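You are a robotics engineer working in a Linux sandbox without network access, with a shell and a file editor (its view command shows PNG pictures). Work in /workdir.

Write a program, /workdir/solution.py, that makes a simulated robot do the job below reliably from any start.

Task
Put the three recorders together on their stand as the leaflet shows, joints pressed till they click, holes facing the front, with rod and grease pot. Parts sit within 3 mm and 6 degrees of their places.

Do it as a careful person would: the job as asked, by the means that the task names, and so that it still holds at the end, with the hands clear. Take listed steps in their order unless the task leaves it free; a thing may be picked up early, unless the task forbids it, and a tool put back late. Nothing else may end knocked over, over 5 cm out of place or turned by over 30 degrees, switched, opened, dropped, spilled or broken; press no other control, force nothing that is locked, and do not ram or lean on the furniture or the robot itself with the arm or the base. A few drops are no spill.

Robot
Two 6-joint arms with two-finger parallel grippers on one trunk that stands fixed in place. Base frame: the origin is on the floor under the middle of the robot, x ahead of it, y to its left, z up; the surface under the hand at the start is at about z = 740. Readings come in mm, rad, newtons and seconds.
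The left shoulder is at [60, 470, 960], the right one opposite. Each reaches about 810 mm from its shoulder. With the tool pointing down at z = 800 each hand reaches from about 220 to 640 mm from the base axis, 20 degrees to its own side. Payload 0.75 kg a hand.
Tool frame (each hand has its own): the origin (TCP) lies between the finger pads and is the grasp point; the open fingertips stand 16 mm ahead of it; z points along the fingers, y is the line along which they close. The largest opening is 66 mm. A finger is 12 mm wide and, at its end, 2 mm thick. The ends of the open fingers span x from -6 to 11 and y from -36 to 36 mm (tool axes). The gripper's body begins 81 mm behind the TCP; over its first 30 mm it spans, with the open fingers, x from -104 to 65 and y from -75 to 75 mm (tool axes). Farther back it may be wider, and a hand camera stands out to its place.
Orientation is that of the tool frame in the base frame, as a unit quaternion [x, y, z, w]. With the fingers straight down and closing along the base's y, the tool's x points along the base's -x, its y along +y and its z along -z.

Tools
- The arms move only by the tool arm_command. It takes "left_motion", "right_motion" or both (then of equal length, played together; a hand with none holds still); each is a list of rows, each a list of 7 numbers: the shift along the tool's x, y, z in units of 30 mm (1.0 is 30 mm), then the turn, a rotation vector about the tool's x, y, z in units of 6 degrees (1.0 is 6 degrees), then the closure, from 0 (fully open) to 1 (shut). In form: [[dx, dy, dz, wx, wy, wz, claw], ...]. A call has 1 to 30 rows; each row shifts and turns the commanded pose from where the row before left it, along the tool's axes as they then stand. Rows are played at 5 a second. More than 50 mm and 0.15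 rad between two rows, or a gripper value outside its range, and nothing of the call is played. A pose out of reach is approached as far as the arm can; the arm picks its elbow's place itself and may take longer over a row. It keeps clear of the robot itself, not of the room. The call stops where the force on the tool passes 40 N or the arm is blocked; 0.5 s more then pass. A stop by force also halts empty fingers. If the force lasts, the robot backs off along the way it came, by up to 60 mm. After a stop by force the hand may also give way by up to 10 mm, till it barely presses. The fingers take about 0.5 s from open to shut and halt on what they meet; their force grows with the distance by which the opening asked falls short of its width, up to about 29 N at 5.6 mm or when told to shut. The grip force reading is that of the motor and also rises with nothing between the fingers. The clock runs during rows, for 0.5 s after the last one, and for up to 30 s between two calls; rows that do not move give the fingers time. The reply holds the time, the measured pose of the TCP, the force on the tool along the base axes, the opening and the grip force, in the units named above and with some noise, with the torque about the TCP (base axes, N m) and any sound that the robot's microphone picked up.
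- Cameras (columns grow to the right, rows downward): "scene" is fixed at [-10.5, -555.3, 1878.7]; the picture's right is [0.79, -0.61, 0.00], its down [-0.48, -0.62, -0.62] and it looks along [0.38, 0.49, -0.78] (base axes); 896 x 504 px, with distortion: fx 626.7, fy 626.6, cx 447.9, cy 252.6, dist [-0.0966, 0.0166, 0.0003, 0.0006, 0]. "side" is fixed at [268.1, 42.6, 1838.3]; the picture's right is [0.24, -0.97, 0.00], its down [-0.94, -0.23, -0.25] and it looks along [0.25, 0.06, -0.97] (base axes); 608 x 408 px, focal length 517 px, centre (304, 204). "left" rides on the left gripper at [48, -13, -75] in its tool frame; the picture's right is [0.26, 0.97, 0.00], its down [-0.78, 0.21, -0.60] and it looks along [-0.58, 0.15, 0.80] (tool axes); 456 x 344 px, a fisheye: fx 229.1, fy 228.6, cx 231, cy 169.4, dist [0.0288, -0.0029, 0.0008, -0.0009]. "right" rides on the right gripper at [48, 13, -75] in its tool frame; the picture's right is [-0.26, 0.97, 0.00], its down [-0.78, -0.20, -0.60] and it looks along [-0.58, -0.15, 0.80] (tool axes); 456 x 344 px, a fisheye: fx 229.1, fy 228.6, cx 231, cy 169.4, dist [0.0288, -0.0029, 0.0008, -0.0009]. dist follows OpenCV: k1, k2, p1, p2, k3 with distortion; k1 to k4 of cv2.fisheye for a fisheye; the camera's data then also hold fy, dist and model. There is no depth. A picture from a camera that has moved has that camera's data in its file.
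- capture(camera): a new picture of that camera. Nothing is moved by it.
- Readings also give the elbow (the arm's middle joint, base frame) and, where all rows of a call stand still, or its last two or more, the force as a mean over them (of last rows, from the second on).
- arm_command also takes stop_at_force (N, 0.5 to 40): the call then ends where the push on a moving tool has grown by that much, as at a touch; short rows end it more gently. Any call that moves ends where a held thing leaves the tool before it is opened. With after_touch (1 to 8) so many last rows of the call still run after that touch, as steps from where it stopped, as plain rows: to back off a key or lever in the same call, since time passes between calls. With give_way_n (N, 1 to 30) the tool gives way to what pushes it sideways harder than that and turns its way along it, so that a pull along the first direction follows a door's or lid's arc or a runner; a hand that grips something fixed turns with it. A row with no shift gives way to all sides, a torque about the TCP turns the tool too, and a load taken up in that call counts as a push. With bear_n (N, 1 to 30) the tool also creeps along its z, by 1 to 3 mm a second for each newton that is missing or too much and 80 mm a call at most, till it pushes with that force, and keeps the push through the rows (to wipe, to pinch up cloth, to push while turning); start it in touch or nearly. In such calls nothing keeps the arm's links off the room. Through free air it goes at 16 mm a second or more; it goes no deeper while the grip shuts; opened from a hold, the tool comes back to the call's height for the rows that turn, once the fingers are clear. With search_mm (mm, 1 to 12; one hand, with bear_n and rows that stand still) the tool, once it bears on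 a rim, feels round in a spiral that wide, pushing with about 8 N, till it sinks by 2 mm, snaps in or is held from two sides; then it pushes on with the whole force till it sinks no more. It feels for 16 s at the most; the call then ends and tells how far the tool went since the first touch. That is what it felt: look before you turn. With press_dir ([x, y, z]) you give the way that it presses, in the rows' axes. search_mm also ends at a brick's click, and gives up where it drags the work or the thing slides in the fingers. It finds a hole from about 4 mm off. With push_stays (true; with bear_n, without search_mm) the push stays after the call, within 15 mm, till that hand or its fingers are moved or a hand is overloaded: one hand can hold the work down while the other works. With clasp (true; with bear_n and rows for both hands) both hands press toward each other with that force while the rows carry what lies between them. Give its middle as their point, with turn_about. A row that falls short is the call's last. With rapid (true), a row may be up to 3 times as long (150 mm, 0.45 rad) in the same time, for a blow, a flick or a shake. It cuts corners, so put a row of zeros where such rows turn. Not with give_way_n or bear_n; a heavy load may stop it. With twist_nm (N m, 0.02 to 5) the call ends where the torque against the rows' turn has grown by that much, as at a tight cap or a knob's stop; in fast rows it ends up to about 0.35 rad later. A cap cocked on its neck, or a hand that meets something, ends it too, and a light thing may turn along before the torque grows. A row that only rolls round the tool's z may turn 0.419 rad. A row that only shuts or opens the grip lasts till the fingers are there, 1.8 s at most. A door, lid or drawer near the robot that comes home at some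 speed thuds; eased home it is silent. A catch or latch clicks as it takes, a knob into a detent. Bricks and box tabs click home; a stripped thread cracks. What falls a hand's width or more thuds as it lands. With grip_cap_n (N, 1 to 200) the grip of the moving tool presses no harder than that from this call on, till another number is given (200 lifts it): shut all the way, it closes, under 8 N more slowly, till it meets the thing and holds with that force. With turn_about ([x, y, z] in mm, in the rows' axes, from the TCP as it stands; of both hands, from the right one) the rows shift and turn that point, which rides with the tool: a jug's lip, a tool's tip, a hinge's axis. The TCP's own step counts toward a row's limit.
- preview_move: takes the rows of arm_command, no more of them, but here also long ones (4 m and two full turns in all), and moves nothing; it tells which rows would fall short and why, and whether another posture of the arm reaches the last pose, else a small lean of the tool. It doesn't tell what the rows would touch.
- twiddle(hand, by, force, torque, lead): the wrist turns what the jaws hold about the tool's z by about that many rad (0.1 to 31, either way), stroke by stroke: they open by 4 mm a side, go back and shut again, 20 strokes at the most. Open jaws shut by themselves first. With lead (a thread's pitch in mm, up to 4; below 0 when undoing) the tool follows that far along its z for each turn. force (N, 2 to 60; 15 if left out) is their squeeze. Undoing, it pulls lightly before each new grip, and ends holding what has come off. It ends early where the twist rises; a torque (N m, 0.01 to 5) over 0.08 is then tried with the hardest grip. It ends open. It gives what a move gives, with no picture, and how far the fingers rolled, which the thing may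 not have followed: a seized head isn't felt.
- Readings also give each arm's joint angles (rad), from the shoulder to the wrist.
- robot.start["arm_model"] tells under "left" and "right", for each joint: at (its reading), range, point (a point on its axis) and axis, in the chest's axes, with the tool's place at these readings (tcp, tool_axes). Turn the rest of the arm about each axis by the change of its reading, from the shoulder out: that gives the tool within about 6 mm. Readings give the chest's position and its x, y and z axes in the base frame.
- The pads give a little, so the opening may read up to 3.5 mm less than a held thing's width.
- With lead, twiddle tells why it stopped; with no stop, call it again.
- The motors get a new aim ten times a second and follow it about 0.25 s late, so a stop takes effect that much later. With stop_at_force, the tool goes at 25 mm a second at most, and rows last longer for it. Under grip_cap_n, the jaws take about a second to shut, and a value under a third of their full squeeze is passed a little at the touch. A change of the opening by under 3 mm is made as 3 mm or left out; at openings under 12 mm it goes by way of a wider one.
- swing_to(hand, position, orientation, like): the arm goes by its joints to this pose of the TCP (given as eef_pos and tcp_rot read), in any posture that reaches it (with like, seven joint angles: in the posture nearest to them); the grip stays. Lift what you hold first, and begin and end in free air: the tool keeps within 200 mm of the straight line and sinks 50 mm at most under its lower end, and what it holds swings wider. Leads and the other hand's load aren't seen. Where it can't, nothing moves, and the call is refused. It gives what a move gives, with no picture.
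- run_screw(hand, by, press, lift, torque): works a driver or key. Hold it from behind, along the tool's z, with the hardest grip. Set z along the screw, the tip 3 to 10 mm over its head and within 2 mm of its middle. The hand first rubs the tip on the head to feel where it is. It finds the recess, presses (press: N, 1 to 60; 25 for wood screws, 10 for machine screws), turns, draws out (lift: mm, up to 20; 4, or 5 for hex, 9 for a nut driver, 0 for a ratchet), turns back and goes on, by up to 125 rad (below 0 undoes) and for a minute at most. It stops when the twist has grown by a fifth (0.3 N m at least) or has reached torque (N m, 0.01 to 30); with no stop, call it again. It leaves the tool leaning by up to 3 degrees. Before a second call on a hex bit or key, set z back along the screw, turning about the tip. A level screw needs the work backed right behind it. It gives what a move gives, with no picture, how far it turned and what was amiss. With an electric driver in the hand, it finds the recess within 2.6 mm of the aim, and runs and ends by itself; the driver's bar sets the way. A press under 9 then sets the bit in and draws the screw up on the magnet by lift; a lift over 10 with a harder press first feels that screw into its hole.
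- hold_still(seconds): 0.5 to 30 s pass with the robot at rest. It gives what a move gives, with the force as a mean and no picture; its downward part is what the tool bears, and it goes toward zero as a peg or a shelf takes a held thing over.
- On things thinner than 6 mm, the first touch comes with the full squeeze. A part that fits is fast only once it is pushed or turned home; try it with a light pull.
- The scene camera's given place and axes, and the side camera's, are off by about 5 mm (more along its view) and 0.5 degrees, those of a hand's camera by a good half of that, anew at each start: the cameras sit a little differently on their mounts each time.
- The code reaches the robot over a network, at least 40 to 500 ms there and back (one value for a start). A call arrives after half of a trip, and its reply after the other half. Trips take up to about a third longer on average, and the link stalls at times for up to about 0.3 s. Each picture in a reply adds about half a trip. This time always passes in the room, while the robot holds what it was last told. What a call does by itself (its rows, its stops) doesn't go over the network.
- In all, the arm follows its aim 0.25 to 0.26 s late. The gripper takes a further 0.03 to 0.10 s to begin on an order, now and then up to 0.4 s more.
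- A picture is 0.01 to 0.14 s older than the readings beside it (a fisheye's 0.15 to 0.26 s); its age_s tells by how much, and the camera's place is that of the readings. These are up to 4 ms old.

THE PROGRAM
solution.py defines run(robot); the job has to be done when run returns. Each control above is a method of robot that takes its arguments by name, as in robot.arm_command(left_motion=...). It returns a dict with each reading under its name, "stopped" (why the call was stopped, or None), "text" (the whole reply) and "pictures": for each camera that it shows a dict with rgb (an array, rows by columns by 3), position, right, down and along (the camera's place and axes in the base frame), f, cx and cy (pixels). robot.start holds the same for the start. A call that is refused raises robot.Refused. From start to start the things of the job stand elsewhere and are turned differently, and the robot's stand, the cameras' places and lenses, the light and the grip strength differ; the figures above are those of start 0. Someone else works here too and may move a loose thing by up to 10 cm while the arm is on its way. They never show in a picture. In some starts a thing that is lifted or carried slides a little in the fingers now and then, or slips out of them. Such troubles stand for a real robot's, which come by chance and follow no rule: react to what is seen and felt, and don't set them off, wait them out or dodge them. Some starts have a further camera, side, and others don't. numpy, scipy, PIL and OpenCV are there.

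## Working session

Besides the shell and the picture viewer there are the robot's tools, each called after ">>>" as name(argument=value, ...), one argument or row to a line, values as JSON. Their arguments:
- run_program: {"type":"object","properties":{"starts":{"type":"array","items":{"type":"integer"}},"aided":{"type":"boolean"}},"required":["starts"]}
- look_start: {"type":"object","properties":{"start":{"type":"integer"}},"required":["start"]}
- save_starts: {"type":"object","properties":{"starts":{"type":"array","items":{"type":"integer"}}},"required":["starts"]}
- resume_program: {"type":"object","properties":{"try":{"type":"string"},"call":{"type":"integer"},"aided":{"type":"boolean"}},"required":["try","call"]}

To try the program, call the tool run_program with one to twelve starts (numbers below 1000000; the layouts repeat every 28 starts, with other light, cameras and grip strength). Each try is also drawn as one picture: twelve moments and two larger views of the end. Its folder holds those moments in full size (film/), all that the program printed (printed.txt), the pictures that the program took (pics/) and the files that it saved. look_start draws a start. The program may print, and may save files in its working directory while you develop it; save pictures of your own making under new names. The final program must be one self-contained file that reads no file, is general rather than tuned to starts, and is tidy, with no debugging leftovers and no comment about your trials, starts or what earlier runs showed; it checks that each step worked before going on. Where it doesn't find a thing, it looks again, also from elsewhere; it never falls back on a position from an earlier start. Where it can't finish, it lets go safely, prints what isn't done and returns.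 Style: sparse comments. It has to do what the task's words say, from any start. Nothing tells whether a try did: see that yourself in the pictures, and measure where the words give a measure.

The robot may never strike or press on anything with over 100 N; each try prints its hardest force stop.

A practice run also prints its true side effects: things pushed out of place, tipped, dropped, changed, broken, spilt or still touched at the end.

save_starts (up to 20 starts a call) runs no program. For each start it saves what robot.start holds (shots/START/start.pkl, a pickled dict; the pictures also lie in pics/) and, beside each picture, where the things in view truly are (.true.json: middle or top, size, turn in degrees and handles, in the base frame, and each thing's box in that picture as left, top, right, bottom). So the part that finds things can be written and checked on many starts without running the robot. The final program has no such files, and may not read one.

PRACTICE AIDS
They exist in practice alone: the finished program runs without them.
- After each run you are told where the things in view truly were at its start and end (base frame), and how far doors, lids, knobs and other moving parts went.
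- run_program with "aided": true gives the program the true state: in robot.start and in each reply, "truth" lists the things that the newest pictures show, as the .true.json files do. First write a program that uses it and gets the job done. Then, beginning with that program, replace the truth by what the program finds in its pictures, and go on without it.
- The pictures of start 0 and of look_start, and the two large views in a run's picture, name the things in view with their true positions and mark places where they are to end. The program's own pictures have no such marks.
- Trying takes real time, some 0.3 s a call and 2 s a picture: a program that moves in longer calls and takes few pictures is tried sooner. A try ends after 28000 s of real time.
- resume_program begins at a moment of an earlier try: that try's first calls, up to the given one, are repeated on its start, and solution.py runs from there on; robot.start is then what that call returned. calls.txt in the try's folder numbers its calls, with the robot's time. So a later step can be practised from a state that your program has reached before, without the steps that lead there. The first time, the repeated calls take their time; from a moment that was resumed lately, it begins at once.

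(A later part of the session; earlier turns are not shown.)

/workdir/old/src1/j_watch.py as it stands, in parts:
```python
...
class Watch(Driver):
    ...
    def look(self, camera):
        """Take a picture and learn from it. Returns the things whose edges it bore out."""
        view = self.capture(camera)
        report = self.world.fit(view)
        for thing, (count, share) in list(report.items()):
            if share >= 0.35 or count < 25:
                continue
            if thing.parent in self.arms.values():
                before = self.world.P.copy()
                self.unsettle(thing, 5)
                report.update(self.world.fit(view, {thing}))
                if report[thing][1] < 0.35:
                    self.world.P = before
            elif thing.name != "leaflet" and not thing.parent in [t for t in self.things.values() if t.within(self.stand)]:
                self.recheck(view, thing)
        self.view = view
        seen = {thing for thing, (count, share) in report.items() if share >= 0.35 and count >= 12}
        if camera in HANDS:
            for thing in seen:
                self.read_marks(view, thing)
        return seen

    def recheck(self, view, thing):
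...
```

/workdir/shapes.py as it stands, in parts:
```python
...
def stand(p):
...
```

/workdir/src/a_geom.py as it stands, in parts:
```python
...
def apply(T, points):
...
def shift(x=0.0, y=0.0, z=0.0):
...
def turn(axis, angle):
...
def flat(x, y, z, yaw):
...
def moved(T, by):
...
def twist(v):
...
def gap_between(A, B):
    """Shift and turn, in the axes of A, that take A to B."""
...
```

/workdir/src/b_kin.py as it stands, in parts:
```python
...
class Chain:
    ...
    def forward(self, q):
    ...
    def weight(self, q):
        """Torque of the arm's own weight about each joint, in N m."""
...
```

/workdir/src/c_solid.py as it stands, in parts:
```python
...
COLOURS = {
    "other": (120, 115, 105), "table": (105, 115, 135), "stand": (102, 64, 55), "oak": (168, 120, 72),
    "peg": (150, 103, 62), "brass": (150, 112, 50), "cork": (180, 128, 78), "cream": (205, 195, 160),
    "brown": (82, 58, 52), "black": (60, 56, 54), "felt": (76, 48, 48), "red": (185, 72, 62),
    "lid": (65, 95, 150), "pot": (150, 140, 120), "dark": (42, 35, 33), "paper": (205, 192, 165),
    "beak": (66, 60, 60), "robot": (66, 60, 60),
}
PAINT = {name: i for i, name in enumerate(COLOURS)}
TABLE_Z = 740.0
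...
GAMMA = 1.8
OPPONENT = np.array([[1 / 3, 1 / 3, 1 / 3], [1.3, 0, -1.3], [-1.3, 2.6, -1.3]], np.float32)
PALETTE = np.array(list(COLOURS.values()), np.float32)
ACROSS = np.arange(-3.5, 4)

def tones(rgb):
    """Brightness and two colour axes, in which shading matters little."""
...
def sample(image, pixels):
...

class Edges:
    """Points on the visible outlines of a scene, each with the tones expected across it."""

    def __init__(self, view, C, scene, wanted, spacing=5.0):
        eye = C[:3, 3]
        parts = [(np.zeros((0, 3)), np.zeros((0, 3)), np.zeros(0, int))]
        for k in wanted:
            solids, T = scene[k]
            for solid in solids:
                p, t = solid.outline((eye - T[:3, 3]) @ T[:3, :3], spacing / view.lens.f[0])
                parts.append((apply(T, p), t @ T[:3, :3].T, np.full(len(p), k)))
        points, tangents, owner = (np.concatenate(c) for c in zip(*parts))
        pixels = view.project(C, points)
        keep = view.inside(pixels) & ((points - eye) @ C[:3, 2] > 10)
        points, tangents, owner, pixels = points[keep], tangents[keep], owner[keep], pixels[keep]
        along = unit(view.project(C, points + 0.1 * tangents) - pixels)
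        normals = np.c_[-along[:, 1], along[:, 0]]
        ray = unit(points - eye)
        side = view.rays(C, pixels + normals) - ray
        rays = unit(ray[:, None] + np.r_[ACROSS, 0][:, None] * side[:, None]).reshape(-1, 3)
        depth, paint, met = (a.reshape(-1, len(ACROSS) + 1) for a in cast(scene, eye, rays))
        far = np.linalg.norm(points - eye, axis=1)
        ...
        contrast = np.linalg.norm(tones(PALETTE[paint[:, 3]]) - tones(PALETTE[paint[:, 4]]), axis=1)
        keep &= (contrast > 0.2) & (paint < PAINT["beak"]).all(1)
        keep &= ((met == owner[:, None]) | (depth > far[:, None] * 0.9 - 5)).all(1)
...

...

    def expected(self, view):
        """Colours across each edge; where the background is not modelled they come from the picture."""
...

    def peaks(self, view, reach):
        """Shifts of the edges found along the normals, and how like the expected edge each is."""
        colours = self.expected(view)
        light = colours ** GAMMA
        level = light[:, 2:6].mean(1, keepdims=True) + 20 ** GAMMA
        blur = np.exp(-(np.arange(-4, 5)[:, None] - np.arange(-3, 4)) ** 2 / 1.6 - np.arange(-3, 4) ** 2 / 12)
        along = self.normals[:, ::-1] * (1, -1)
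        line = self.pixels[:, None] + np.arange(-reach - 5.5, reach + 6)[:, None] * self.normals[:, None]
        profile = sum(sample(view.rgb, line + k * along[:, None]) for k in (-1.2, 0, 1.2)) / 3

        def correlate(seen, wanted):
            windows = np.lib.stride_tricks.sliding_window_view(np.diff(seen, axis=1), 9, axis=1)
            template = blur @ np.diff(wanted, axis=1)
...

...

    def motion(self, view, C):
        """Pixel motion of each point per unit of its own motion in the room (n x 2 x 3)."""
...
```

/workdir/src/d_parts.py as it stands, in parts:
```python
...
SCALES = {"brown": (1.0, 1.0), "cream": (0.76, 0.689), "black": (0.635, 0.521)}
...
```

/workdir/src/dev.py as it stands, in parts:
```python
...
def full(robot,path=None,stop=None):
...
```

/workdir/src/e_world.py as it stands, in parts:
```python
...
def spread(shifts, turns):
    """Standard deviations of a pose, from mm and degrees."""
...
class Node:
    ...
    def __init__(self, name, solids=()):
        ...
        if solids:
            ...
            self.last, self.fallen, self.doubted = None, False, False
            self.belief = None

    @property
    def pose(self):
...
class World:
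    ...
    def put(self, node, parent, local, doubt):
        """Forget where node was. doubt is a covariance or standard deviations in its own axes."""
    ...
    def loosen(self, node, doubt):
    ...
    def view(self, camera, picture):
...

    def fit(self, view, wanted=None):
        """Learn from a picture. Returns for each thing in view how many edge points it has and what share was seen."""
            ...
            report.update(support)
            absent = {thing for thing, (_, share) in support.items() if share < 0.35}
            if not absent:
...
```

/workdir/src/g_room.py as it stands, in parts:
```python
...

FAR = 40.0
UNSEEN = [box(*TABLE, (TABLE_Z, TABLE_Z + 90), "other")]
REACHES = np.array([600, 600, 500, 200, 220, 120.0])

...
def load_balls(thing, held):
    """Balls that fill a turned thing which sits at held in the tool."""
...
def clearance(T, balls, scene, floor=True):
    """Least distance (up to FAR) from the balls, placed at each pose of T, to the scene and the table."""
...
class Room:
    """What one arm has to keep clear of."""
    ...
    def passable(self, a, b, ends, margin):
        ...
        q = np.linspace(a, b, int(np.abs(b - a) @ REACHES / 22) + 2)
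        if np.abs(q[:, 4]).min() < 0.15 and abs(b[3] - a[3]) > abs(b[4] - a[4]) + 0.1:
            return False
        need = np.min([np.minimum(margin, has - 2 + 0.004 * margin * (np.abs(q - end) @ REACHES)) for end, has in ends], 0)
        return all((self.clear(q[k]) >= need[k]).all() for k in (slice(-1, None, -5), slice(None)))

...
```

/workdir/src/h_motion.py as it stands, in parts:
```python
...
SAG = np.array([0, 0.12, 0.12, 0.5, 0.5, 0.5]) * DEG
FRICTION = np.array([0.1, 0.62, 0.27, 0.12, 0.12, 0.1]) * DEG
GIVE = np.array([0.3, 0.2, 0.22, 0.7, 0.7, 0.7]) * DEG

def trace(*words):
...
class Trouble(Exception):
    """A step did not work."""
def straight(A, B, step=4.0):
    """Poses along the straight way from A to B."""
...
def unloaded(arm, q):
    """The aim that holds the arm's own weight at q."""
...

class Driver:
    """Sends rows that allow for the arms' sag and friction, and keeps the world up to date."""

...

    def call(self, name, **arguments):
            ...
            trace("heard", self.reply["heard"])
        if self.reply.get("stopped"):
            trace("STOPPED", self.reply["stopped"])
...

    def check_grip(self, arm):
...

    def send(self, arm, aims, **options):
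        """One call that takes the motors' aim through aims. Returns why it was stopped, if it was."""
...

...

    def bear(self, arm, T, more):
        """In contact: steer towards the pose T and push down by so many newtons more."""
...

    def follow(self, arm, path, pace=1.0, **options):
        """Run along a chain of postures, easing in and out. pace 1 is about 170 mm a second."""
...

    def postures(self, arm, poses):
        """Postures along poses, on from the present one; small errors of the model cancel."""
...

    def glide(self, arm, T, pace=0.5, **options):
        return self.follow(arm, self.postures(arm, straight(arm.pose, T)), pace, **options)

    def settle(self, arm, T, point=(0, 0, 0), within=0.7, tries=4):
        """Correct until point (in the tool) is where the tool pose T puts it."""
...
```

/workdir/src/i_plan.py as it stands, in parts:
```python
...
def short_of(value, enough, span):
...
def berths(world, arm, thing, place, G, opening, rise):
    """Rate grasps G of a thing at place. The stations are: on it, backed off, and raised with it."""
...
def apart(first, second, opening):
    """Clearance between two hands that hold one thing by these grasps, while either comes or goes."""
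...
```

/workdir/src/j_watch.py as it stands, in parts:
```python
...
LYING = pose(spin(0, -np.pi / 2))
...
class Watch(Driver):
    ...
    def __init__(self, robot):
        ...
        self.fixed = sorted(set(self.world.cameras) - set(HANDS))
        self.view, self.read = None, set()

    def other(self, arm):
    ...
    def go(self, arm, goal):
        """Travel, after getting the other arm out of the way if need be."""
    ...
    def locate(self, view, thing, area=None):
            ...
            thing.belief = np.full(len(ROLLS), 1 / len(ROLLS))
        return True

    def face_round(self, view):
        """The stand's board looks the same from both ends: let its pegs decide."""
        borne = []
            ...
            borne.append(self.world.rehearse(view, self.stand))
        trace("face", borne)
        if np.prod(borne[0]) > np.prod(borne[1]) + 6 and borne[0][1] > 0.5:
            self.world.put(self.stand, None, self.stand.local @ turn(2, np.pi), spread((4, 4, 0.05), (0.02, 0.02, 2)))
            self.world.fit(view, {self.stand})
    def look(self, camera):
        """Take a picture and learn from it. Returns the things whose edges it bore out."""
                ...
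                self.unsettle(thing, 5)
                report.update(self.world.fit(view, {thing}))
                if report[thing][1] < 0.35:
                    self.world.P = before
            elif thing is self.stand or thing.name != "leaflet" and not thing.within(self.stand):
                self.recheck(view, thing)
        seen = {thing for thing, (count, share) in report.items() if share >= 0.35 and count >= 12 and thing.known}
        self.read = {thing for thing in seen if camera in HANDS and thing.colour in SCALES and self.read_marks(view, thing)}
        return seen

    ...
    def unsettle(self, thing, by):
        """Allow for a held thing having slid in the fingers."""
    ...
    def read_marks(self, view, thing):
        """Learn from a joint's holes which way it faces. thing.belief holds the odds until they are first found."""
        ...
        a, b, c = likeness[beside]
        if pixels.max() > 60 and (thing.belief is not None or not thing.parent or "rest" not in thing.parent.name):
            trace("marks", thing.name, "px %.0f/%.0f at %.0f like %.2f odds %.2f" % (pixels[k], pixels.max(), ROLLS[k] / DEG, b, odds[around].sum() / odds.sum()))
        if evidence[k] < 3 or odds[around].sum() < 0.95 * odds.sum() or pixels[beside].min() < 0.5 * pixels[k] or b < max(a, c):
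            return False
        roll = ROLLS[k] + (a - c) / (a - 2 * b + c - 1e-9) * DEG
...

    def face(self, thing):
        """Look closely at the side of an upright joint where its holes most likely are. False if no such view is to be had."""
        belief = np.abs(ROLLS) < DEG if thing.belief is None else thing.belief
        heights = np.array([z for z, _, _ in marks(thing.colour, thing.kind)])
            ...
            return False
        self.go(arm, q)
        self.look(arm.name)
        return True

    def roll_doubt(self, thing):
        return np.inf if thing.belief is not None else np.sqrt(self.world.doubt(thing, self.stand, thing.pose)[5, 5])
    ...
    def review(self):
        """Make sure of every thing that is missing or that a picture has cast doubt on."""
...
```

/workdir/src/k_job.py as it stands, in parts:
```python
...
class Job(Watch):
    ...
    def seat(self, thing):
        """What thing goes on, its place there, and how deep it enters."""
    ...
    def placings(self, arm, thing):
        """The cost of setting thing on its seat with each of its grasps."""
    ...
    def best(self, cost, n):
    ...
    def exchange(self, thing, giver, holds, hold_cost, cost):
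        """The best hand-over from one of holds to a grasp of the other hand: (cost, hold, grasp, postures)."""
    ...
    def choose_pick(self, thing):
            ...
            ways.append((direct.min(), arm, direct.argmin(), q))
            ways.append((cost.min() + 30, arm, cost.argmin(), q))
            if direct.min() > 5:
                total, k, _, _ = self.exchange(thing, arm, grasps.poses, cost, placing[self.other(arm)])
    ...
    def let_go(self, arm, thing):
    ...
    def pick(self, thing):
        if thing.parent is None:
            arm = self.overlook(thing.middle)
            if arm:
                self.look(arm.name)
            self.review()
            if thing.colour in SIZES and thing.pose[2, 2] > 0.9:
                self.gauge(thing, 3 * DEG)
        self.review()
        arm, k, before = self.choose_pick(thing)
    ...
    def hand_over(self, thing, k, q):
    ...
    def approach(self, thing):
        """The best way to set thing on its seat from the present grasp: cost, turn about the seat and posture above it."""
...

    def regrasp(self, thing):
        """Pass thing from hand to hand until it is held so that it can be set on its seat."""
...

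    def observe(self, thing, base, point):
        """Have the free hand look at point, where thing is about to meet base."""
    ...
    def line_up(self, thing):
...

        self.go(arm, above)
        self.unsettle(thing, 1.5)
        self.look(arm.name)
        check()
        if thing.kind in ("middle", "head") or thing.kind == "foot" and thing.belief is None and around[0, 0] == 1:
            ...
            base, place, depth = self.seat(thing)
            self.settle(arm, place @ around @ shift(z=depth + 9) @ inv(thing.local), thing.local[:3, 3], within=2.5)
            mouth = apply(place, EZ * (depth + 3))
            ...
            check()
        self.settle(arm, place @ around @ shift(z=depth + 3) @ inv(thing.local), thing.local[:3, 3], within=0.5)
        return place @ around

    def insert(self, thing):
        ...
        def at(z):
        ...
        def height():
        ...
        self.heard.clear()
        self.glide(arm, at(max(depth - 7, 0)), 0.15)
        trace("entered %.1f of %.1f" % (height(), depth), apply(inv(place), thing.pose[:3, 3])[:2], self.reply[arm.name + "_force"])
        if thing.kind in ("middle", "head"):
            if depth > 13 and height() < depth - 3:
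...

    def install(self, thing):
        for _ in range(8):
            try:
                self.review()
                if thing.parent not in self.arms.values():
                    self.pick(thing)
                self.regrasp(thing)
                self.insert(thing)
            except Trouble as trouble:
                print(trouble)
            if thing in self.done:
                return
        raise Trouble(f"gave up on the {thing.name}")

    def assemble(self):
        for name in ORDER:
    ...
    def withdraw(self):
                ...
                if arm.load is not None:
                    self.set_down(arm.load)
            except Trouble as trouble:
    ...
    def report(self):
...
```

```bash
cd /workdir; export OMP_NUM_THREADS=1 OPENBLAS_NUM_THREADS=1; python3 - <<'E'
def sub(path,a,b,n=1):
    s=open(path).read(); assert s.count(a)>=1,(path,a); open(path,'w').write(s.replace(a,b,n))
def between(path,a,b,new):
    s=open(path).read(); i=s.index(a); j=s.index(b,i) if b else len(s); open(path,'w').write(s[:i]+new+s[j:])
p='src/c_solid.py'
sub(p,'''"black": (60, 56, 54), "felt": (76, 48, 48), "red"''','''"black": (60, 56, 54), "red"''')
sub(p,'''    "beak": (66, 60, 60), "robot": (66, 60, 60),
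}
''','''    "felt": (76, 48, 48), "beak": (66, 60, 60), "robot": (66, 60, 60),
}
# Against the light, pale things are in shade and the stand's varnish shines.
BACKLIT = {**COLOURS, "stand": (150, 128, 125), "oak": (101, 72, 43), "peg": (98, 67, 40), "brass": (90, 67, 30), "cork": (117, 83, 51),
           "cream": (133, 127, 104), "red": (130, 50, 43), "lid": (52, 76, 120), "pot": (105, 98, 84)}
''')
sub(p,'''PALETTE = np.array(list(COLOURS.values()), np.float32)
''','''PALETTES = np.array([list(COLOURS.values()), list(BACKLIT.values())], np.float32)
PALETTE = PALETTES[0]
''')
sub(p,'(paint < PAINT["beak"]).all(1)','(paint < PAINT["felt"]).all(1)')
between(p,"    def expected(self, view):","    def motion(",'''    def peaks(self, view, reach):
        """Shifts of the edges found along the normals, and how like the expected edge each is."""
        along = self.normals[:, ::-1] * (1, -1)
        line = self.pixels[:, None] + np.arange(-reach - 5.5, reach + 6)[:, None] * self.normals[:, None]
        profile = sum(sample(view.rgb, line + k * along[:, None]) for k in (-1.2, 0, 1.2)) / 3
        beyond = sample(view.rgb, self.pixels[:, None] + 4.5 * np.sign(ACROSS)[:, None] * self.normals[:, None])
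        unmodelled = (self.paint == PAINT["other"])[..., None]
        lit, backlit = (match_edge(profile, np.where(unmodelled, beyond, palette[self.paint])) for palette in PALETTES)
        fraction, likeness = np.where(backlit[1] > lit[1], backlit, lit)
        return np.arange(-reach, reach + 1) + fraction, likeness

''')
sub(p,'''class Edges:''','''def match_edge(profile, colours):
    """For each step along profiles across edges: the fraction of a pixel to a peak, and its likeness to the change of colours."""
    light = colours ** GAMMA
    level = light[:, 2:6].mean(1, keepdims=True) + 20 ** GAMMA
    blur = np.exp(-(np.arange(-4, 5)[:, None] - np.arange(-3, 4)) ** 2 / 1.6 - np.arange(-3, 4) ** 2 / 12)

    def correlate(seen, wanted):
        windows = np.lib.stride_tricks.sliding_window_view(np.diff(seen, axis=1), 9, axis=1)
        template = blur @ np.diff(wanted, axis=1)
        return np.einsum("nsck,nkc->ns", windows, template), windows, np.sqrt((template ** 2).sum((1, 2)))[:, None]

    strength = correlate(profile ** GAMMA / level @ OPPONENT.T, light / level @ OPPONENT.T)[0]
    likeness, windows, size = correlate(tones(profile), tones(colours))
    energy = np.einsum("nsck,k->ns", windows ** 2, np.array([0.2, 0.5, 0.8, 1, 1, 1, 0.8, 0.5, 0.2]))
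    likeness *= (size > 0.2) / np.maximum(size, 0.2) / np.sqrt(energy + (0.03 + 0.06 * size) ** 2)
    a, b, c = strength[:, :-2], strength[:, 1:-1], strength[:, 2:]
    fraction = 0.5 * (a - c) / np.minimum(a - 2 * b + c, -1e-9)
    return np.where((b > a) & (b >= c) & (b > 0), [fraction, np.clip((likeness[:, 1:-1] - 0.45) / 0.35, 0, 1)], 0)


class Edges:''')
sub(p,"with the tones expected across it","with the paints expected across it")

p='src/g_room.py'
sub(p,'''        if np.abs(q[:, 4]).min() < 0.15 and abs(b[3] - a[3]) > abs(b[4] - a[4]) + 0.1:
            return False
''','''        if min(abs(a[4]), abs(b[4])) < min(WRIST_BEND, *(abs(end[4]) for end, _ in ends)):
            return False
        if a[4] * b[4] < 0 and abs(b[4] - a[4]) < 0.4 * np.abs(b - a).max():
            return False
''')
sub(p,"FAR = 40.0\n","FAR = 40.0\nWRIST_BEND = 0.16\n")

p='src/h_motion.py'
sub(p,"FRICTION = np.array([0.1, 0.62, 0.27, 0.12, 0.12, 0.1]) * DEG\n","FRICTION = np.array([0.12, 0.2, 0.1, 0.1, 0.1, 0.1]) * DEG\n")
sub(p,'''class Driver:''','''def friction(arm, q):
    """How far a joint's aim has to lead before the joint turns."""
    return FRICTION + 0.08 * DEG * np.abs(arm.nominal.weight(q))


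class Driver:''')
between(p,"    def send(","    def bear(",'''    def conclude(self, arm, aim):
        """Take stock after a move. Returns why it was stopped, if it was."""
        stopped = self.reply["stopped"] or ("out of reach" if "out of reach" in self.reply["text"] else None)
        arm.lean = (arm.q if stopped else aim) - unloaded(arm, arm.q)
        for each in self.world.arms.values():
            self.check_grip(each)
        return stopped

    def send(self, arm, aims, **options):
        """One call that takes the motors' aim through aims."""
        poses = arm.nominal.forward(np.array([unloaded(arm, arm.q) + arm.lean, *aims]))
        rows = []
        for A, B in zip(poses, poses[1:]):
            step = gap_between(A, B)
            n = int(max(np.linalg.norm(step[:3]) / 49, np.linalg.norm(step[3:]) / 0.147)) + 1
            way = [A @ twist(step * k / n) for k in range(n + 1)]
            rows += [[*(gap_between(a, b) / spread(30, 6)), arm.closure] for a, b in zip(way, way[1:])]
        self.call("arm_command", **{arm.name + "_motion": rows}, **options)
        return self.conclude(arm, aims[-1])

    def play(self, arm, postures, swing=False):
        """Move through free air, leaning on each joint's friction in the direction that it turns."""
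        before, lean, aims = arm.q, arm.lean, []
        for a, b in zip([before, *postures], postures):
            limit = friction(arm, b)
            lean = np.clip(lean + limit * (b - a) / (0.06 * DEG), -limit, limit)
            aims.append(unloaded(arm, b) + lean)
        if swing:
            T, like = arm.nominal.forward(aims[-1]), np.insert(aims[-1], 2, 0)
            self.call("swing_to", hand=arm.name, position=list(T[:3, 3]), orientation=list(Rotation.from_matrix(T[:3, :3]).as_quat()), like=list(like))
            stopped = self.conclude(arm, aims[-1])
        else:
            stopped = self.send(arm, aims)
        slid = ((arm.q - before) * lean > 0.2 * DEG * limit) & (not stopped)
        arm.lean = np.where(slid, lean, np.clip(arm.lean, -limit, limit))
        if len(postures) > 8 or swing:
            trace("END", "swing" if swing else "rows", arm.name, "%.1f" % np.linalg.norm((arm.nominal.forward(postures[-1]) - arm.read)[:3, 3]), *np.round((arm.q - postures[-1]) / DEG, 2), *np.round(arm.nominal.weight(arm.q) - arm.nominal.weight(before), 2))
        return stopped

''')
between(p,"    def follow(","    def postures(",'''    def follow(self, arm, path, pace=1.0):
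        """Run along a chain of postures. Rows can't pass a straight wrist: that stretch is swung by the joints."""
        path = np.concatenate([np.linspace(a, b, int(np.abs(b - a).max() / 0.03) + 2)[1:] for a, b in zip(path, path[1:])])
        bent = np.flatnonzero(np.abs(path[:, 4]) > WRIST_BEND - 0.03)
        cuts = [b for a, b in zip(bent, bent[1:]) if path[a, 4] * path[b, 4] < 0]
        for k, piece in enumerate(np.split(path, cuts)):
            if k < len(cuts):
                piece = piece[:np.flatnonzero(np.abs(piece[:, 4]) > WRIST_BEND - 0.03)[-1] + 1]
            stopped = k and self.play(arm, piece[:1], swing=True) or self.run_along(arm, piece, pace)
            if stopped:
                return stopped
        return None

    def run_along(self, arm, path, pace):
        """Play close postures as rows, easing in and out. pace 1 is about 170 mm a second."""
        path = np.r_[[arm.q], path]
        poses = arm.nominal.forward(path)
        steps = np.array([gap_between(A, B) for A, B in zip(poses, poses[1:])])
        effort = np.max([np.linalg.norm(steps[:, :3], axis=1) / 34, np.linalg.norm(steps[:, 3:], axis=1) / 0.11,
                         np.abs(np.diff(path, axis=0)).max(1) / 0.2], 0)
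        way = np.r_[0, np.cumsum(effort + 1e-9)] / pace
        n = int(way[-1] + 2.5)
        speed = np.minimum(np.minimum(np.arange(n) + 1, n - np.arange(n)), 2.5)
        times = np.cumsum(speed) / speed.sum() * way[-1]
        postures = np.array([np.interp(times, way, joint) for joint in path.T]).T
        for chunk in np.array_split(postures, (n - 1) // 27 + 1):
            stopped = self.play(arm, chunk)
            if stopped:
                return stopped
            if np.abs(arm.q - chunk[-1]).max() > 0.3:
                return "off the planned way"
        return None

''')
sub(p,'''    def glide(self, arm, T, pace=0.5, **options):
        return self.follow(arm, self.postures(arm, straight(arm.pose, T)), pace, **options)''','''    def glide(self, arm, T, pace=0.5):
        return self.follow(arm, self.postures(arm, straight(arm.pose, T)), pace)''')

p='src/j_watch.py'
sub(p,'''                if report[thing][1] < 0.35:
                    self.world.P = before
''','''                if report[thing][1] < 0.55:
                    self.world.P = before
''')
sub(p,"report.update(self.world.fit(view, {thing}))","report.update(self.world.fit(view, {thing}, 0.55))")
sub(p,'''        self.read = {thing for thing in seen if camera in HANDS and thing.colour in SCALES and self.read_marks(view, thing)}
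''','''        for thing in seen:
            if camera in HANDS and thing.colour in SCALES:
                self.read_marks(view, thing)
''')
sub(p,"self.view, self.read = None, set()","self.view = None")
sub(p,"or b < max(a, c):\n            return False","or b < max(a, c):\n            return")
sub(p,"* DEG)\n        return True\n\n    def face(","* DEG)\n\n    def face(")
sub(p,'''        if pixels.max() > 60 and (thing.belief is not None or not thing.parent or "rest" not in thing.parent.name):
            trace("marks",''','''        if thing.name == getattr(self, "focus", None):
            trace("marks",''')
sub(p,'''        trace("face", borne)\n''','')
sub(p,'''            self.world.put(self.stand, None, self.stand.local @ turn(2, np.pi)''','''            trace("FLIP", borne)\n            self.world.put(self.stand, None, self.stand.local @ turn(2, np.pi)''')
sub(p,'''        self.go(arm, q)
        self.look(arm.name)
        return True''','''        self.go(arm, q)
        self.focus = thing.name
        self.look(arm.name)
        self.focus = None
        return True''')
p='src/e_world.py'
sub(p,"def fit(self, view, wanted=None):","def fit(self, view, wanted=None, enough=0.35):")
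sub(p,"if share < 0.35}","if share < enough}")

p='src/k_job.py'
sub(p,'''            ways.append((cost.min() + 30, arm, cost.argmin(), q))
            if direct.min() > 5:''','''            relay = thing.stands and thing.pose[2, 2] > 0.9
            ways.append((cost.min() + (7 if relay else 30), arm, cost.argmin(), q))
            if direct.min() > 5 and not relay:''')
sub(p,'''        self.review()
        arm, k, before = self.choose_pick(thing)
''','''        self.review()
        self.world.loosen(thing, spread(0.5, 0.2))
        arm, k, before = self.choose_pick(thing)
''')
between(p,"    def regrasp(","    def observe(",'''    def regrasp(self, thing, urge):
        """Pass thing to the other hand, over the table if it can stand, unless its grasp will do. Returns whether it was passed."""
        grasps, giver, direct = self.grasps[thing], thing.parent, self.approach(thing)[0]
        if direct < 7 + urge:
            return False
        onward = self.placings(self.other(giver), thing)
        if thing.stands:
            cost, place, above = self.stopover(thing, onward)
            trace("relay", thing.name, "direct %.1f over %.1f" % (direct, cost))
            if np.isfinite(direct) and direct < cost + 2 + urge:
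                return False
            if np.isfinite(cost):
                self.set_down(thing, place, above)
                return True
        held = (giver, inv(thing.local)[None], np.zeros(1))
        cost, _, k, q = self.exchange(thing, *held, onward)
        trace("regrasp", thing.name, "direct %.1f over %.1f" % (direct, cost))
        if direct < cost + 4 + urge:
            return False
        if q is None:
            back = grasps.poses[self.best(self.placings(giver, thing), 12)]
            some = self.best(grasps.cost, 300)
            i, j = (a.ravel() for a in np.meshgrid(np.arange(len(back)), some))
            cost = np.full(len(grasps.cost), np.inf)
            if len(back):
                room = apart(back[i], grasps.poses[j], grasps.opening).reshape(len(some), -1)
                cost[some] = grasps.cost[some] + 6 * np.mean(room < 8, 1)
            _, _, k, q = self.exchange(thing, *held, cost)
        if q is None:
            self.put_back(thing)
        else:
            self.hand_over(thing, k, q)
        return True

    def free_places(self, thing, resting):
        """Places for a held thing to rest on the table like this: costs, places and postures above them."""
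        x, y, yaw, roll = self.rng.uniform((290, -400, -np.pi, -np.pi), (680, 600, np.pi, np.pi), (3000, 4)).T
        arm, places = thing.parent, flat(x, y, TABLE_Z, yaw) @ resting @ turn(2, roll)
        free = clearance(places, load_balls(thing, np.eye(4)), Room(self.world, arm, alone=True).scene, floor=False)
        places, free = places[free > 20], free[free > 20]
        cost, q = berths(self.world, arm, thing, places, inv(thing.local)[None], self.grasps[thing].opening, 45)
        return cost + 3 * short_of(free, FAR, 20), places, q[2]

    def stopover(self, thing, onward):
        """Where to stand a held thing so that the other hand can take it on: cost, place and posture above it."""
        taker, grasps = self.other(thing.parent), self.grasps[thing]
        cost, places, above = self.free_places(thing, np.eye(4))
        reach = np.linalg.norm(places[:, :3, 3] - taker.chain.base[:3, 3], axis=1)
        ways = [(cost[k] + (berths(self.world, taker, thing, places[k], grasps.poses, grasps.opening, 45)[0] + onward).min(), k)
                for k in self.best(cost + np.maximum(reach - 620, 0) / 15, 12)]
        total, k = min(ways, default=(np.inf, None))
        return (total, places[k], above[k]) if ways else (total, None, None)

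    def put_back(self, thing):
        """Put a held thing where it came from, or else on a free spot of the table."""
        cost, q = berths(self.world, thing.parent, thing, thing.home[None], inv(thing.local)[None], self.grasps[thing].opening, 45)
        ways = [(cost, thing.home[None], q[2])]
        for resting in [np.eye(4)] * thing.stands + [shift(0, -thing.length / 2, thing.radius) @ LYING]:
            ways.append(self.free_places(thing, resting))
        for cost, places, above in ways:
            for k in self.best(cost, 1):
                thing.fallen = True
                return self.set_down(thing, places[k], above[k])
        raise Trouble(f"no place to put down the {thing.name}")

    def set_down(self, thing, place, above):
        arm = thing.parent
        self.go(arm, above)
        self.unsettle(thing, 1.0)
        self.look(arm.name)
        self.glide(arm, moved(place, 6 * EZ) @ inv(thing.local), 0.3)
        self.settle(arm, moved(place, 3 * EZ) @ inv(thing.local), within=1.5, tries=2)
        self.glide(arm, moved(place, -1 * EZ) @ inv(thing.local), 0.15)
        doubt = spread((2, 2, 0.1), (0.1, 0.1, 5)) if place[2, 2] > 0.99 else spread(3, 3)
        self.world.put(thing, None, pose(place[:3, :3], (*thing.pose[:2, 3], place[2, 3])), doubt)
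        self.let_go(arm, thing)
        self.look(arm.name)

''')
sub(p,'''        self.settle(arm, place @ around @ shift(z=depth + 3) @ inv(thing.local), thing.local[:3, 3], within=0.5)
''','')
sub(p,"shift(z=depth + 9) @","shift(z=depth + 10) @")
sub(p,'''        self.go(arm, above)
        self.unsettle(thing, 1.5)
''','''        self.go(arm, above)
        self.unsettle(thing, 1.5)
        self.world.loosen(self.seat(thing)[0], spread((0.3, 0.3, 0), 0))
''')
sub(p,'''        self.glide(arm, at(max(depth - 7, 0)), 0.15)
        trace("entered %.1f of %.1f" % (height(), depth), apply(inv(place), thing.pose[:3, 3])[:2], self.reply[arm.name + "_force"])
''','''        for k in range(16):
            x, y, z = apply(inv(place), thing.pose[:3, 3])
            trace("creep %.1f %.1f %.1f" % (x, y, z - depth), self.reply[arm.name + "_force"])
            lower = z - 3
            if z < depth + 4.5:
                if np.hypot(x, y) < 0.5 + 0.04 * k:
                    break
                lower = z - 0.7 if z > depth + 1.8 else depth + 7
            self.play(arm, self.postures(arm, at(lower)[None])[1:])
        self.glide(arm, at(max(depth - 6, 0)), 0.15)
        trace("entered %.1f of %.1f" % (height(), depth), apply(inv(place), thing.pose[:3, 3])[:2], self.reply[arm.name + "_force"])
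''')
between(p,"    def install(","    def assemble(",'''    def install(self, thing):
        for attempt in range(12):
            try:
                self.review()
                if thing.parent not in self.arms.values():
                    self.pick(thing)
                if not self.regrasp(thing, 2 * attempt):
                    self.insert(thing)
            except Trouble as trouble:
                print(trouble)
            if thing in self.done:
                return
        raise Trouble(f"gave up on the {thing.name}")

''')
sub(p,"self.set_down(arm.load)","self.put_back(arm.load)")
sub(p,'''        if thing.parent is None:
            arm = self.overlook''','''        if thing.parent is None and thing.home is None or thing.fallen:
            arm = self.overlook''')
sub('src/e_world.py',"self.belief = None\n","self.belief, self.home = None, None\n")
sub('src/h_motion.py','''        if self.reply.get("stopped"):''','''        if "out of reach" in self.reply["text"]:\n            trace("SHORT", [l for l in self.reply["text"].split("\\n") if "out of reach" in l])\n        if self.reply.get("stopped"):''')
E
python3 -c "import solution"; cat > dl.sh <<'E'
#!/bin/bash
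# dl.sh RUN [pattern to drop]
grep -v '^ *#[0-9]* [a-z]* *$' /workdir/runs/$1*/dev.txt | sed 's/np.float[0-9]*//g; s/^ *//' | cut -c1-175 | grep -v "^END\|^hint" | grep -v "${2:-zzzz}"
E
chmod +x dl.sh
```

```text
(no output)
```

>>> run_program(
  starts=[1,13],
  aided=true,
)

```text
start 1: the program ran to its end; ended at 1313 s after 797 calls; force stops 0; side effects: none; picture: runs/017_start1/film.png
truly, at the start (base frame, mm): recorder stand middle [438.0, 157.0, 783.0], turned -29.0 degrees; brown foot joint middle [444.0, -247.0, 792.0], turned 167.0 degrees; cream foot joint middle [404.0, 571.0, 776.0], turned -133.0 degrees; black foot joint middle [519.0, -294.0, 767.0], turned -127.0 degrees; cleaning rod middle [425.0, -180.0, 772.0], turned -87.0 degrees; cork grease pot middle [610.0, 569.0, 750.0], turned -94.0 degrees; brown middle joint middle [420.0, -71.0, 772.0], turned -87.0 degrees; brown head joint middle [440.0, 463.0, 772.0], turned -119.0 degrees; cream middle joint middle [422.0, -126.0, 772.0], turned -87.0 degrees; cream head joint middle [375.0, 345.0, 772.0], turned -119.0 degrees; black middle joint middle [417.0, -16.0, 772.0], turned -87.0 degrees; black head joint middle [406.0, 402.0, 772.0], turned -119.0 degrees; long felted rest middle [424.0, -94.0, 756.0], turned -87.0 degrees; short felted rest middle [407.0, 404.0, 755.0], turned -119.0 degrees
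truly, at the end (base frame, mm): recorder stand middle [438.0, 157.0, 783.0], turned -29.0 degrees; brown foot joint middle [361.0, 199.0, 816.0], turned -27.0 degrees; cream foot joint middle [424.0, 165.0, 800.0], turned -30.0 degrees; black foot joint middle [478.0, 135.0, 791.0], turned -30.0 degrees; cleaning rod middle [539.0, 134.0, 876.0], turned -19.0 degrees; cork grease pot middle [511.0, 89.0, 774.0], turned -53.0 degrees; brown middle joint middle [362.0, 199.0, 967.0], turned -26.0 degrees; brown head joint middle [362.0, 200.0, 1148.0], turned -34.0 degrees; cream middle joint middle [424.0, 165.0, 904.0], turned -29.0 degrees; cream head joint middle [424.0, 165.0, 1029.0], turned -29.0 degrees; black middle joint middle [478.0, 135.0, 869.0], turned -30.0 degrees; black head joint middle [479.0, 135.0, 964.0], turned -31.0 degrees; short felted rest middle [407.0, 403.0, 755.0], turned -119.0 degrees
the pot is not where it was
All three recorders, the rod and the pot are in place.

start 13: the program ran to its end; ended at 1297 s after 816 calls; force stops 0; side effects: rec sopranino middle is still touched; rec rest heads is still touched; picture: runs/017_start13/film.png
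truly, at the start (base frame, mm): recorder stand middle [439.0, 87.0, 783.0], turned 163.0 degrees; brown foot joint middle [465.0, -367.0, 792.0], turned -96.0 degrees; cream foot joint middle [405.0, 424.0, 776.0], turned -113.0 degrees; black foot joint middle [528.0, -401.0, 767.0], turned -118.0 degrees; cleaning rod middle [547.0, -275.0, 772.0], turned -74.0 degrees; cork grease pot middle [477.0, 364.0, 750.0], turned -108.0 degrees; brown middle joint middle [517.0, -170.0, 772.0], turned -74.0 degrees; brown head joint middle [617.0, 374.0, 772.0], turned -71.0 degrees; cream middle joint middle [531.0, -223.0, 772.0], turned -74.0 degrees; cream head joint middle [661.0, 247.0, 772.0], turned -71.0 degrees; black middle joint middle [501.0, -117.0, 772.0], turned -74.0 degrees; black head joint middle [640.0, 308.0, 772.0], turned -71.0 degrees; long felted rest middle [526.0, -192.0, 756.0], turned -74.0 degrees
truly, at the end (base frame, mm): recorder stand middle [463.0, 80.0, 783.0], turned 162.0 degrees; brown foot joint middle [546.0, 52.0, 816.0], turned 161.0 degrees; cream foot joint middle [478.0, 75.0, 800.0], turned 156.0 degrees; black foot joint middle [257.0, 172.0, 1083.0], turned 39.0 degrees; cleaning rod middle [358.0, 88.0, 876.0], turned -1.0 degrees; cork grease pot middle [378.0, 133.0, 774.0], turned -157.0 degrees; brown middle joint middle [546.0, 52.0, 967.0], turned 161.0 degrees; brown head joint middle [124.0, 236.0, 1067.0], turned 37.0 degrees; cream middle joint middle [481.0, 73.0, 905.0], turned 155.0 degrees; cream head joint middle [232.0, 317.0, 1077.0], turned 37.0 degrees; black middle joint middle [210.0, 235.0, 1088.0], turned 36.0 degrees; black head joint middle [153.0, 316.0, 1089.0], turned 36.0 degrees; short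 felted rest middle [181.0, 275.0, 1056.0], turned 37.0 degrees
the black head did not go home
the black head did not go home
the black head did not go home
the black head did not go home
the black head did not go home
the black head did not go home
the black head did not go home
the black head did not go home
the black head did not go home
the black head did not go home
the black head did not go home
the black head did not go home
gave up on the black head
Not in place: black head, cream head, brown head
```

```bash
cd /workdir; ls; ls runs | tail; wc -l src/*.py; cat dl.sh; ls runs/017_start13 | head -50
```

```text
__pycache__
armfit.py
ba.pkl
ba.py
dl.sh
dump.py
ev.py
fr.py
mont.py
mv.py
o1.txt
o2.txt
off.py
old
pics
prof.py
rolls.py
runs
shapes.py
shots
solution.py
src
start0
t.py
unw.py
v
014_start1
014_start9
015_start1
015_start2
015_start21
015_start7
016_start0
016_start1
017_start1
017_start13
   148 src/a_geom.py
    75 src/b_kin.py
   270 src/c_solid.py
   133 src/d_parts.py
   100 src/dev.py
   265 src/e_world.py
   171 src/f_find.py
   135 src/g_room.py
   190 src/h_motion.py
   138 src/i_plan.py
   292 src/j_watch.py
   446 src/k_job.py
  2363 total
#!/bin/bash
# dl.sh RUN [pattern to drop]
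grep -v '^ *#[0-9]* [a-z]* *$' /workdir/runs/$1*/dev.txt | sed 's/np.float[0-9]*//g; s/^ *//' | cut -c1-175 | grep -v "^END\|^hint" | grep -v "${2:-zzzz}"
calls.txt
cp_black_foot.pkl
cp_black_middle.pkl
cp_brown_foot.pkl
cp_brown_middle.pkl
cp_cream_foot.pkl
cp_cream_middle.pkl
cp_pot.pkl
cp_rod.pkl
cp_survey.pkl
dev.txt
film
film.png
log.pkl
looks.pkl
ov_0003_scene.jpg
ov_0004_side.jpg
ov_0006_left.jpg
ov_0009_left.jpg
ov_0011_right.jpg
ov_0016_right.jpg
ov_0018_right.jpg
ov_0020_left.jpg
ov_0023_left.jpg
ov_0026_left.jpg
ov_0030_left.jpg
ov_0032_right.jpg
ov_0034_right.jpg
ov_0036_right.jpg
ov_0038_right.jpg
ov_0040_right.jpg
ov_0042_right.jpg
ov_0045_right.jpg
ov_0049_right.jpg
ov_0053_right.jpg
ov_0056_right.jpg
ov_0058_right.jpg
ov_0066_right.jpg
ov_0069_right.jpg
ov_0074_left.jpg
ov_0092_right.jpg
ov_0095_left.jpg
ov_0097_left.jpg
ov_0102_left.jpg
ov_0106_left.jpg
ov_0109_left.jpg
ov_0112_left.jpg
ov_0120_left.jpg
ov_0124_left.jpg
ov_0127_right.jpg
```

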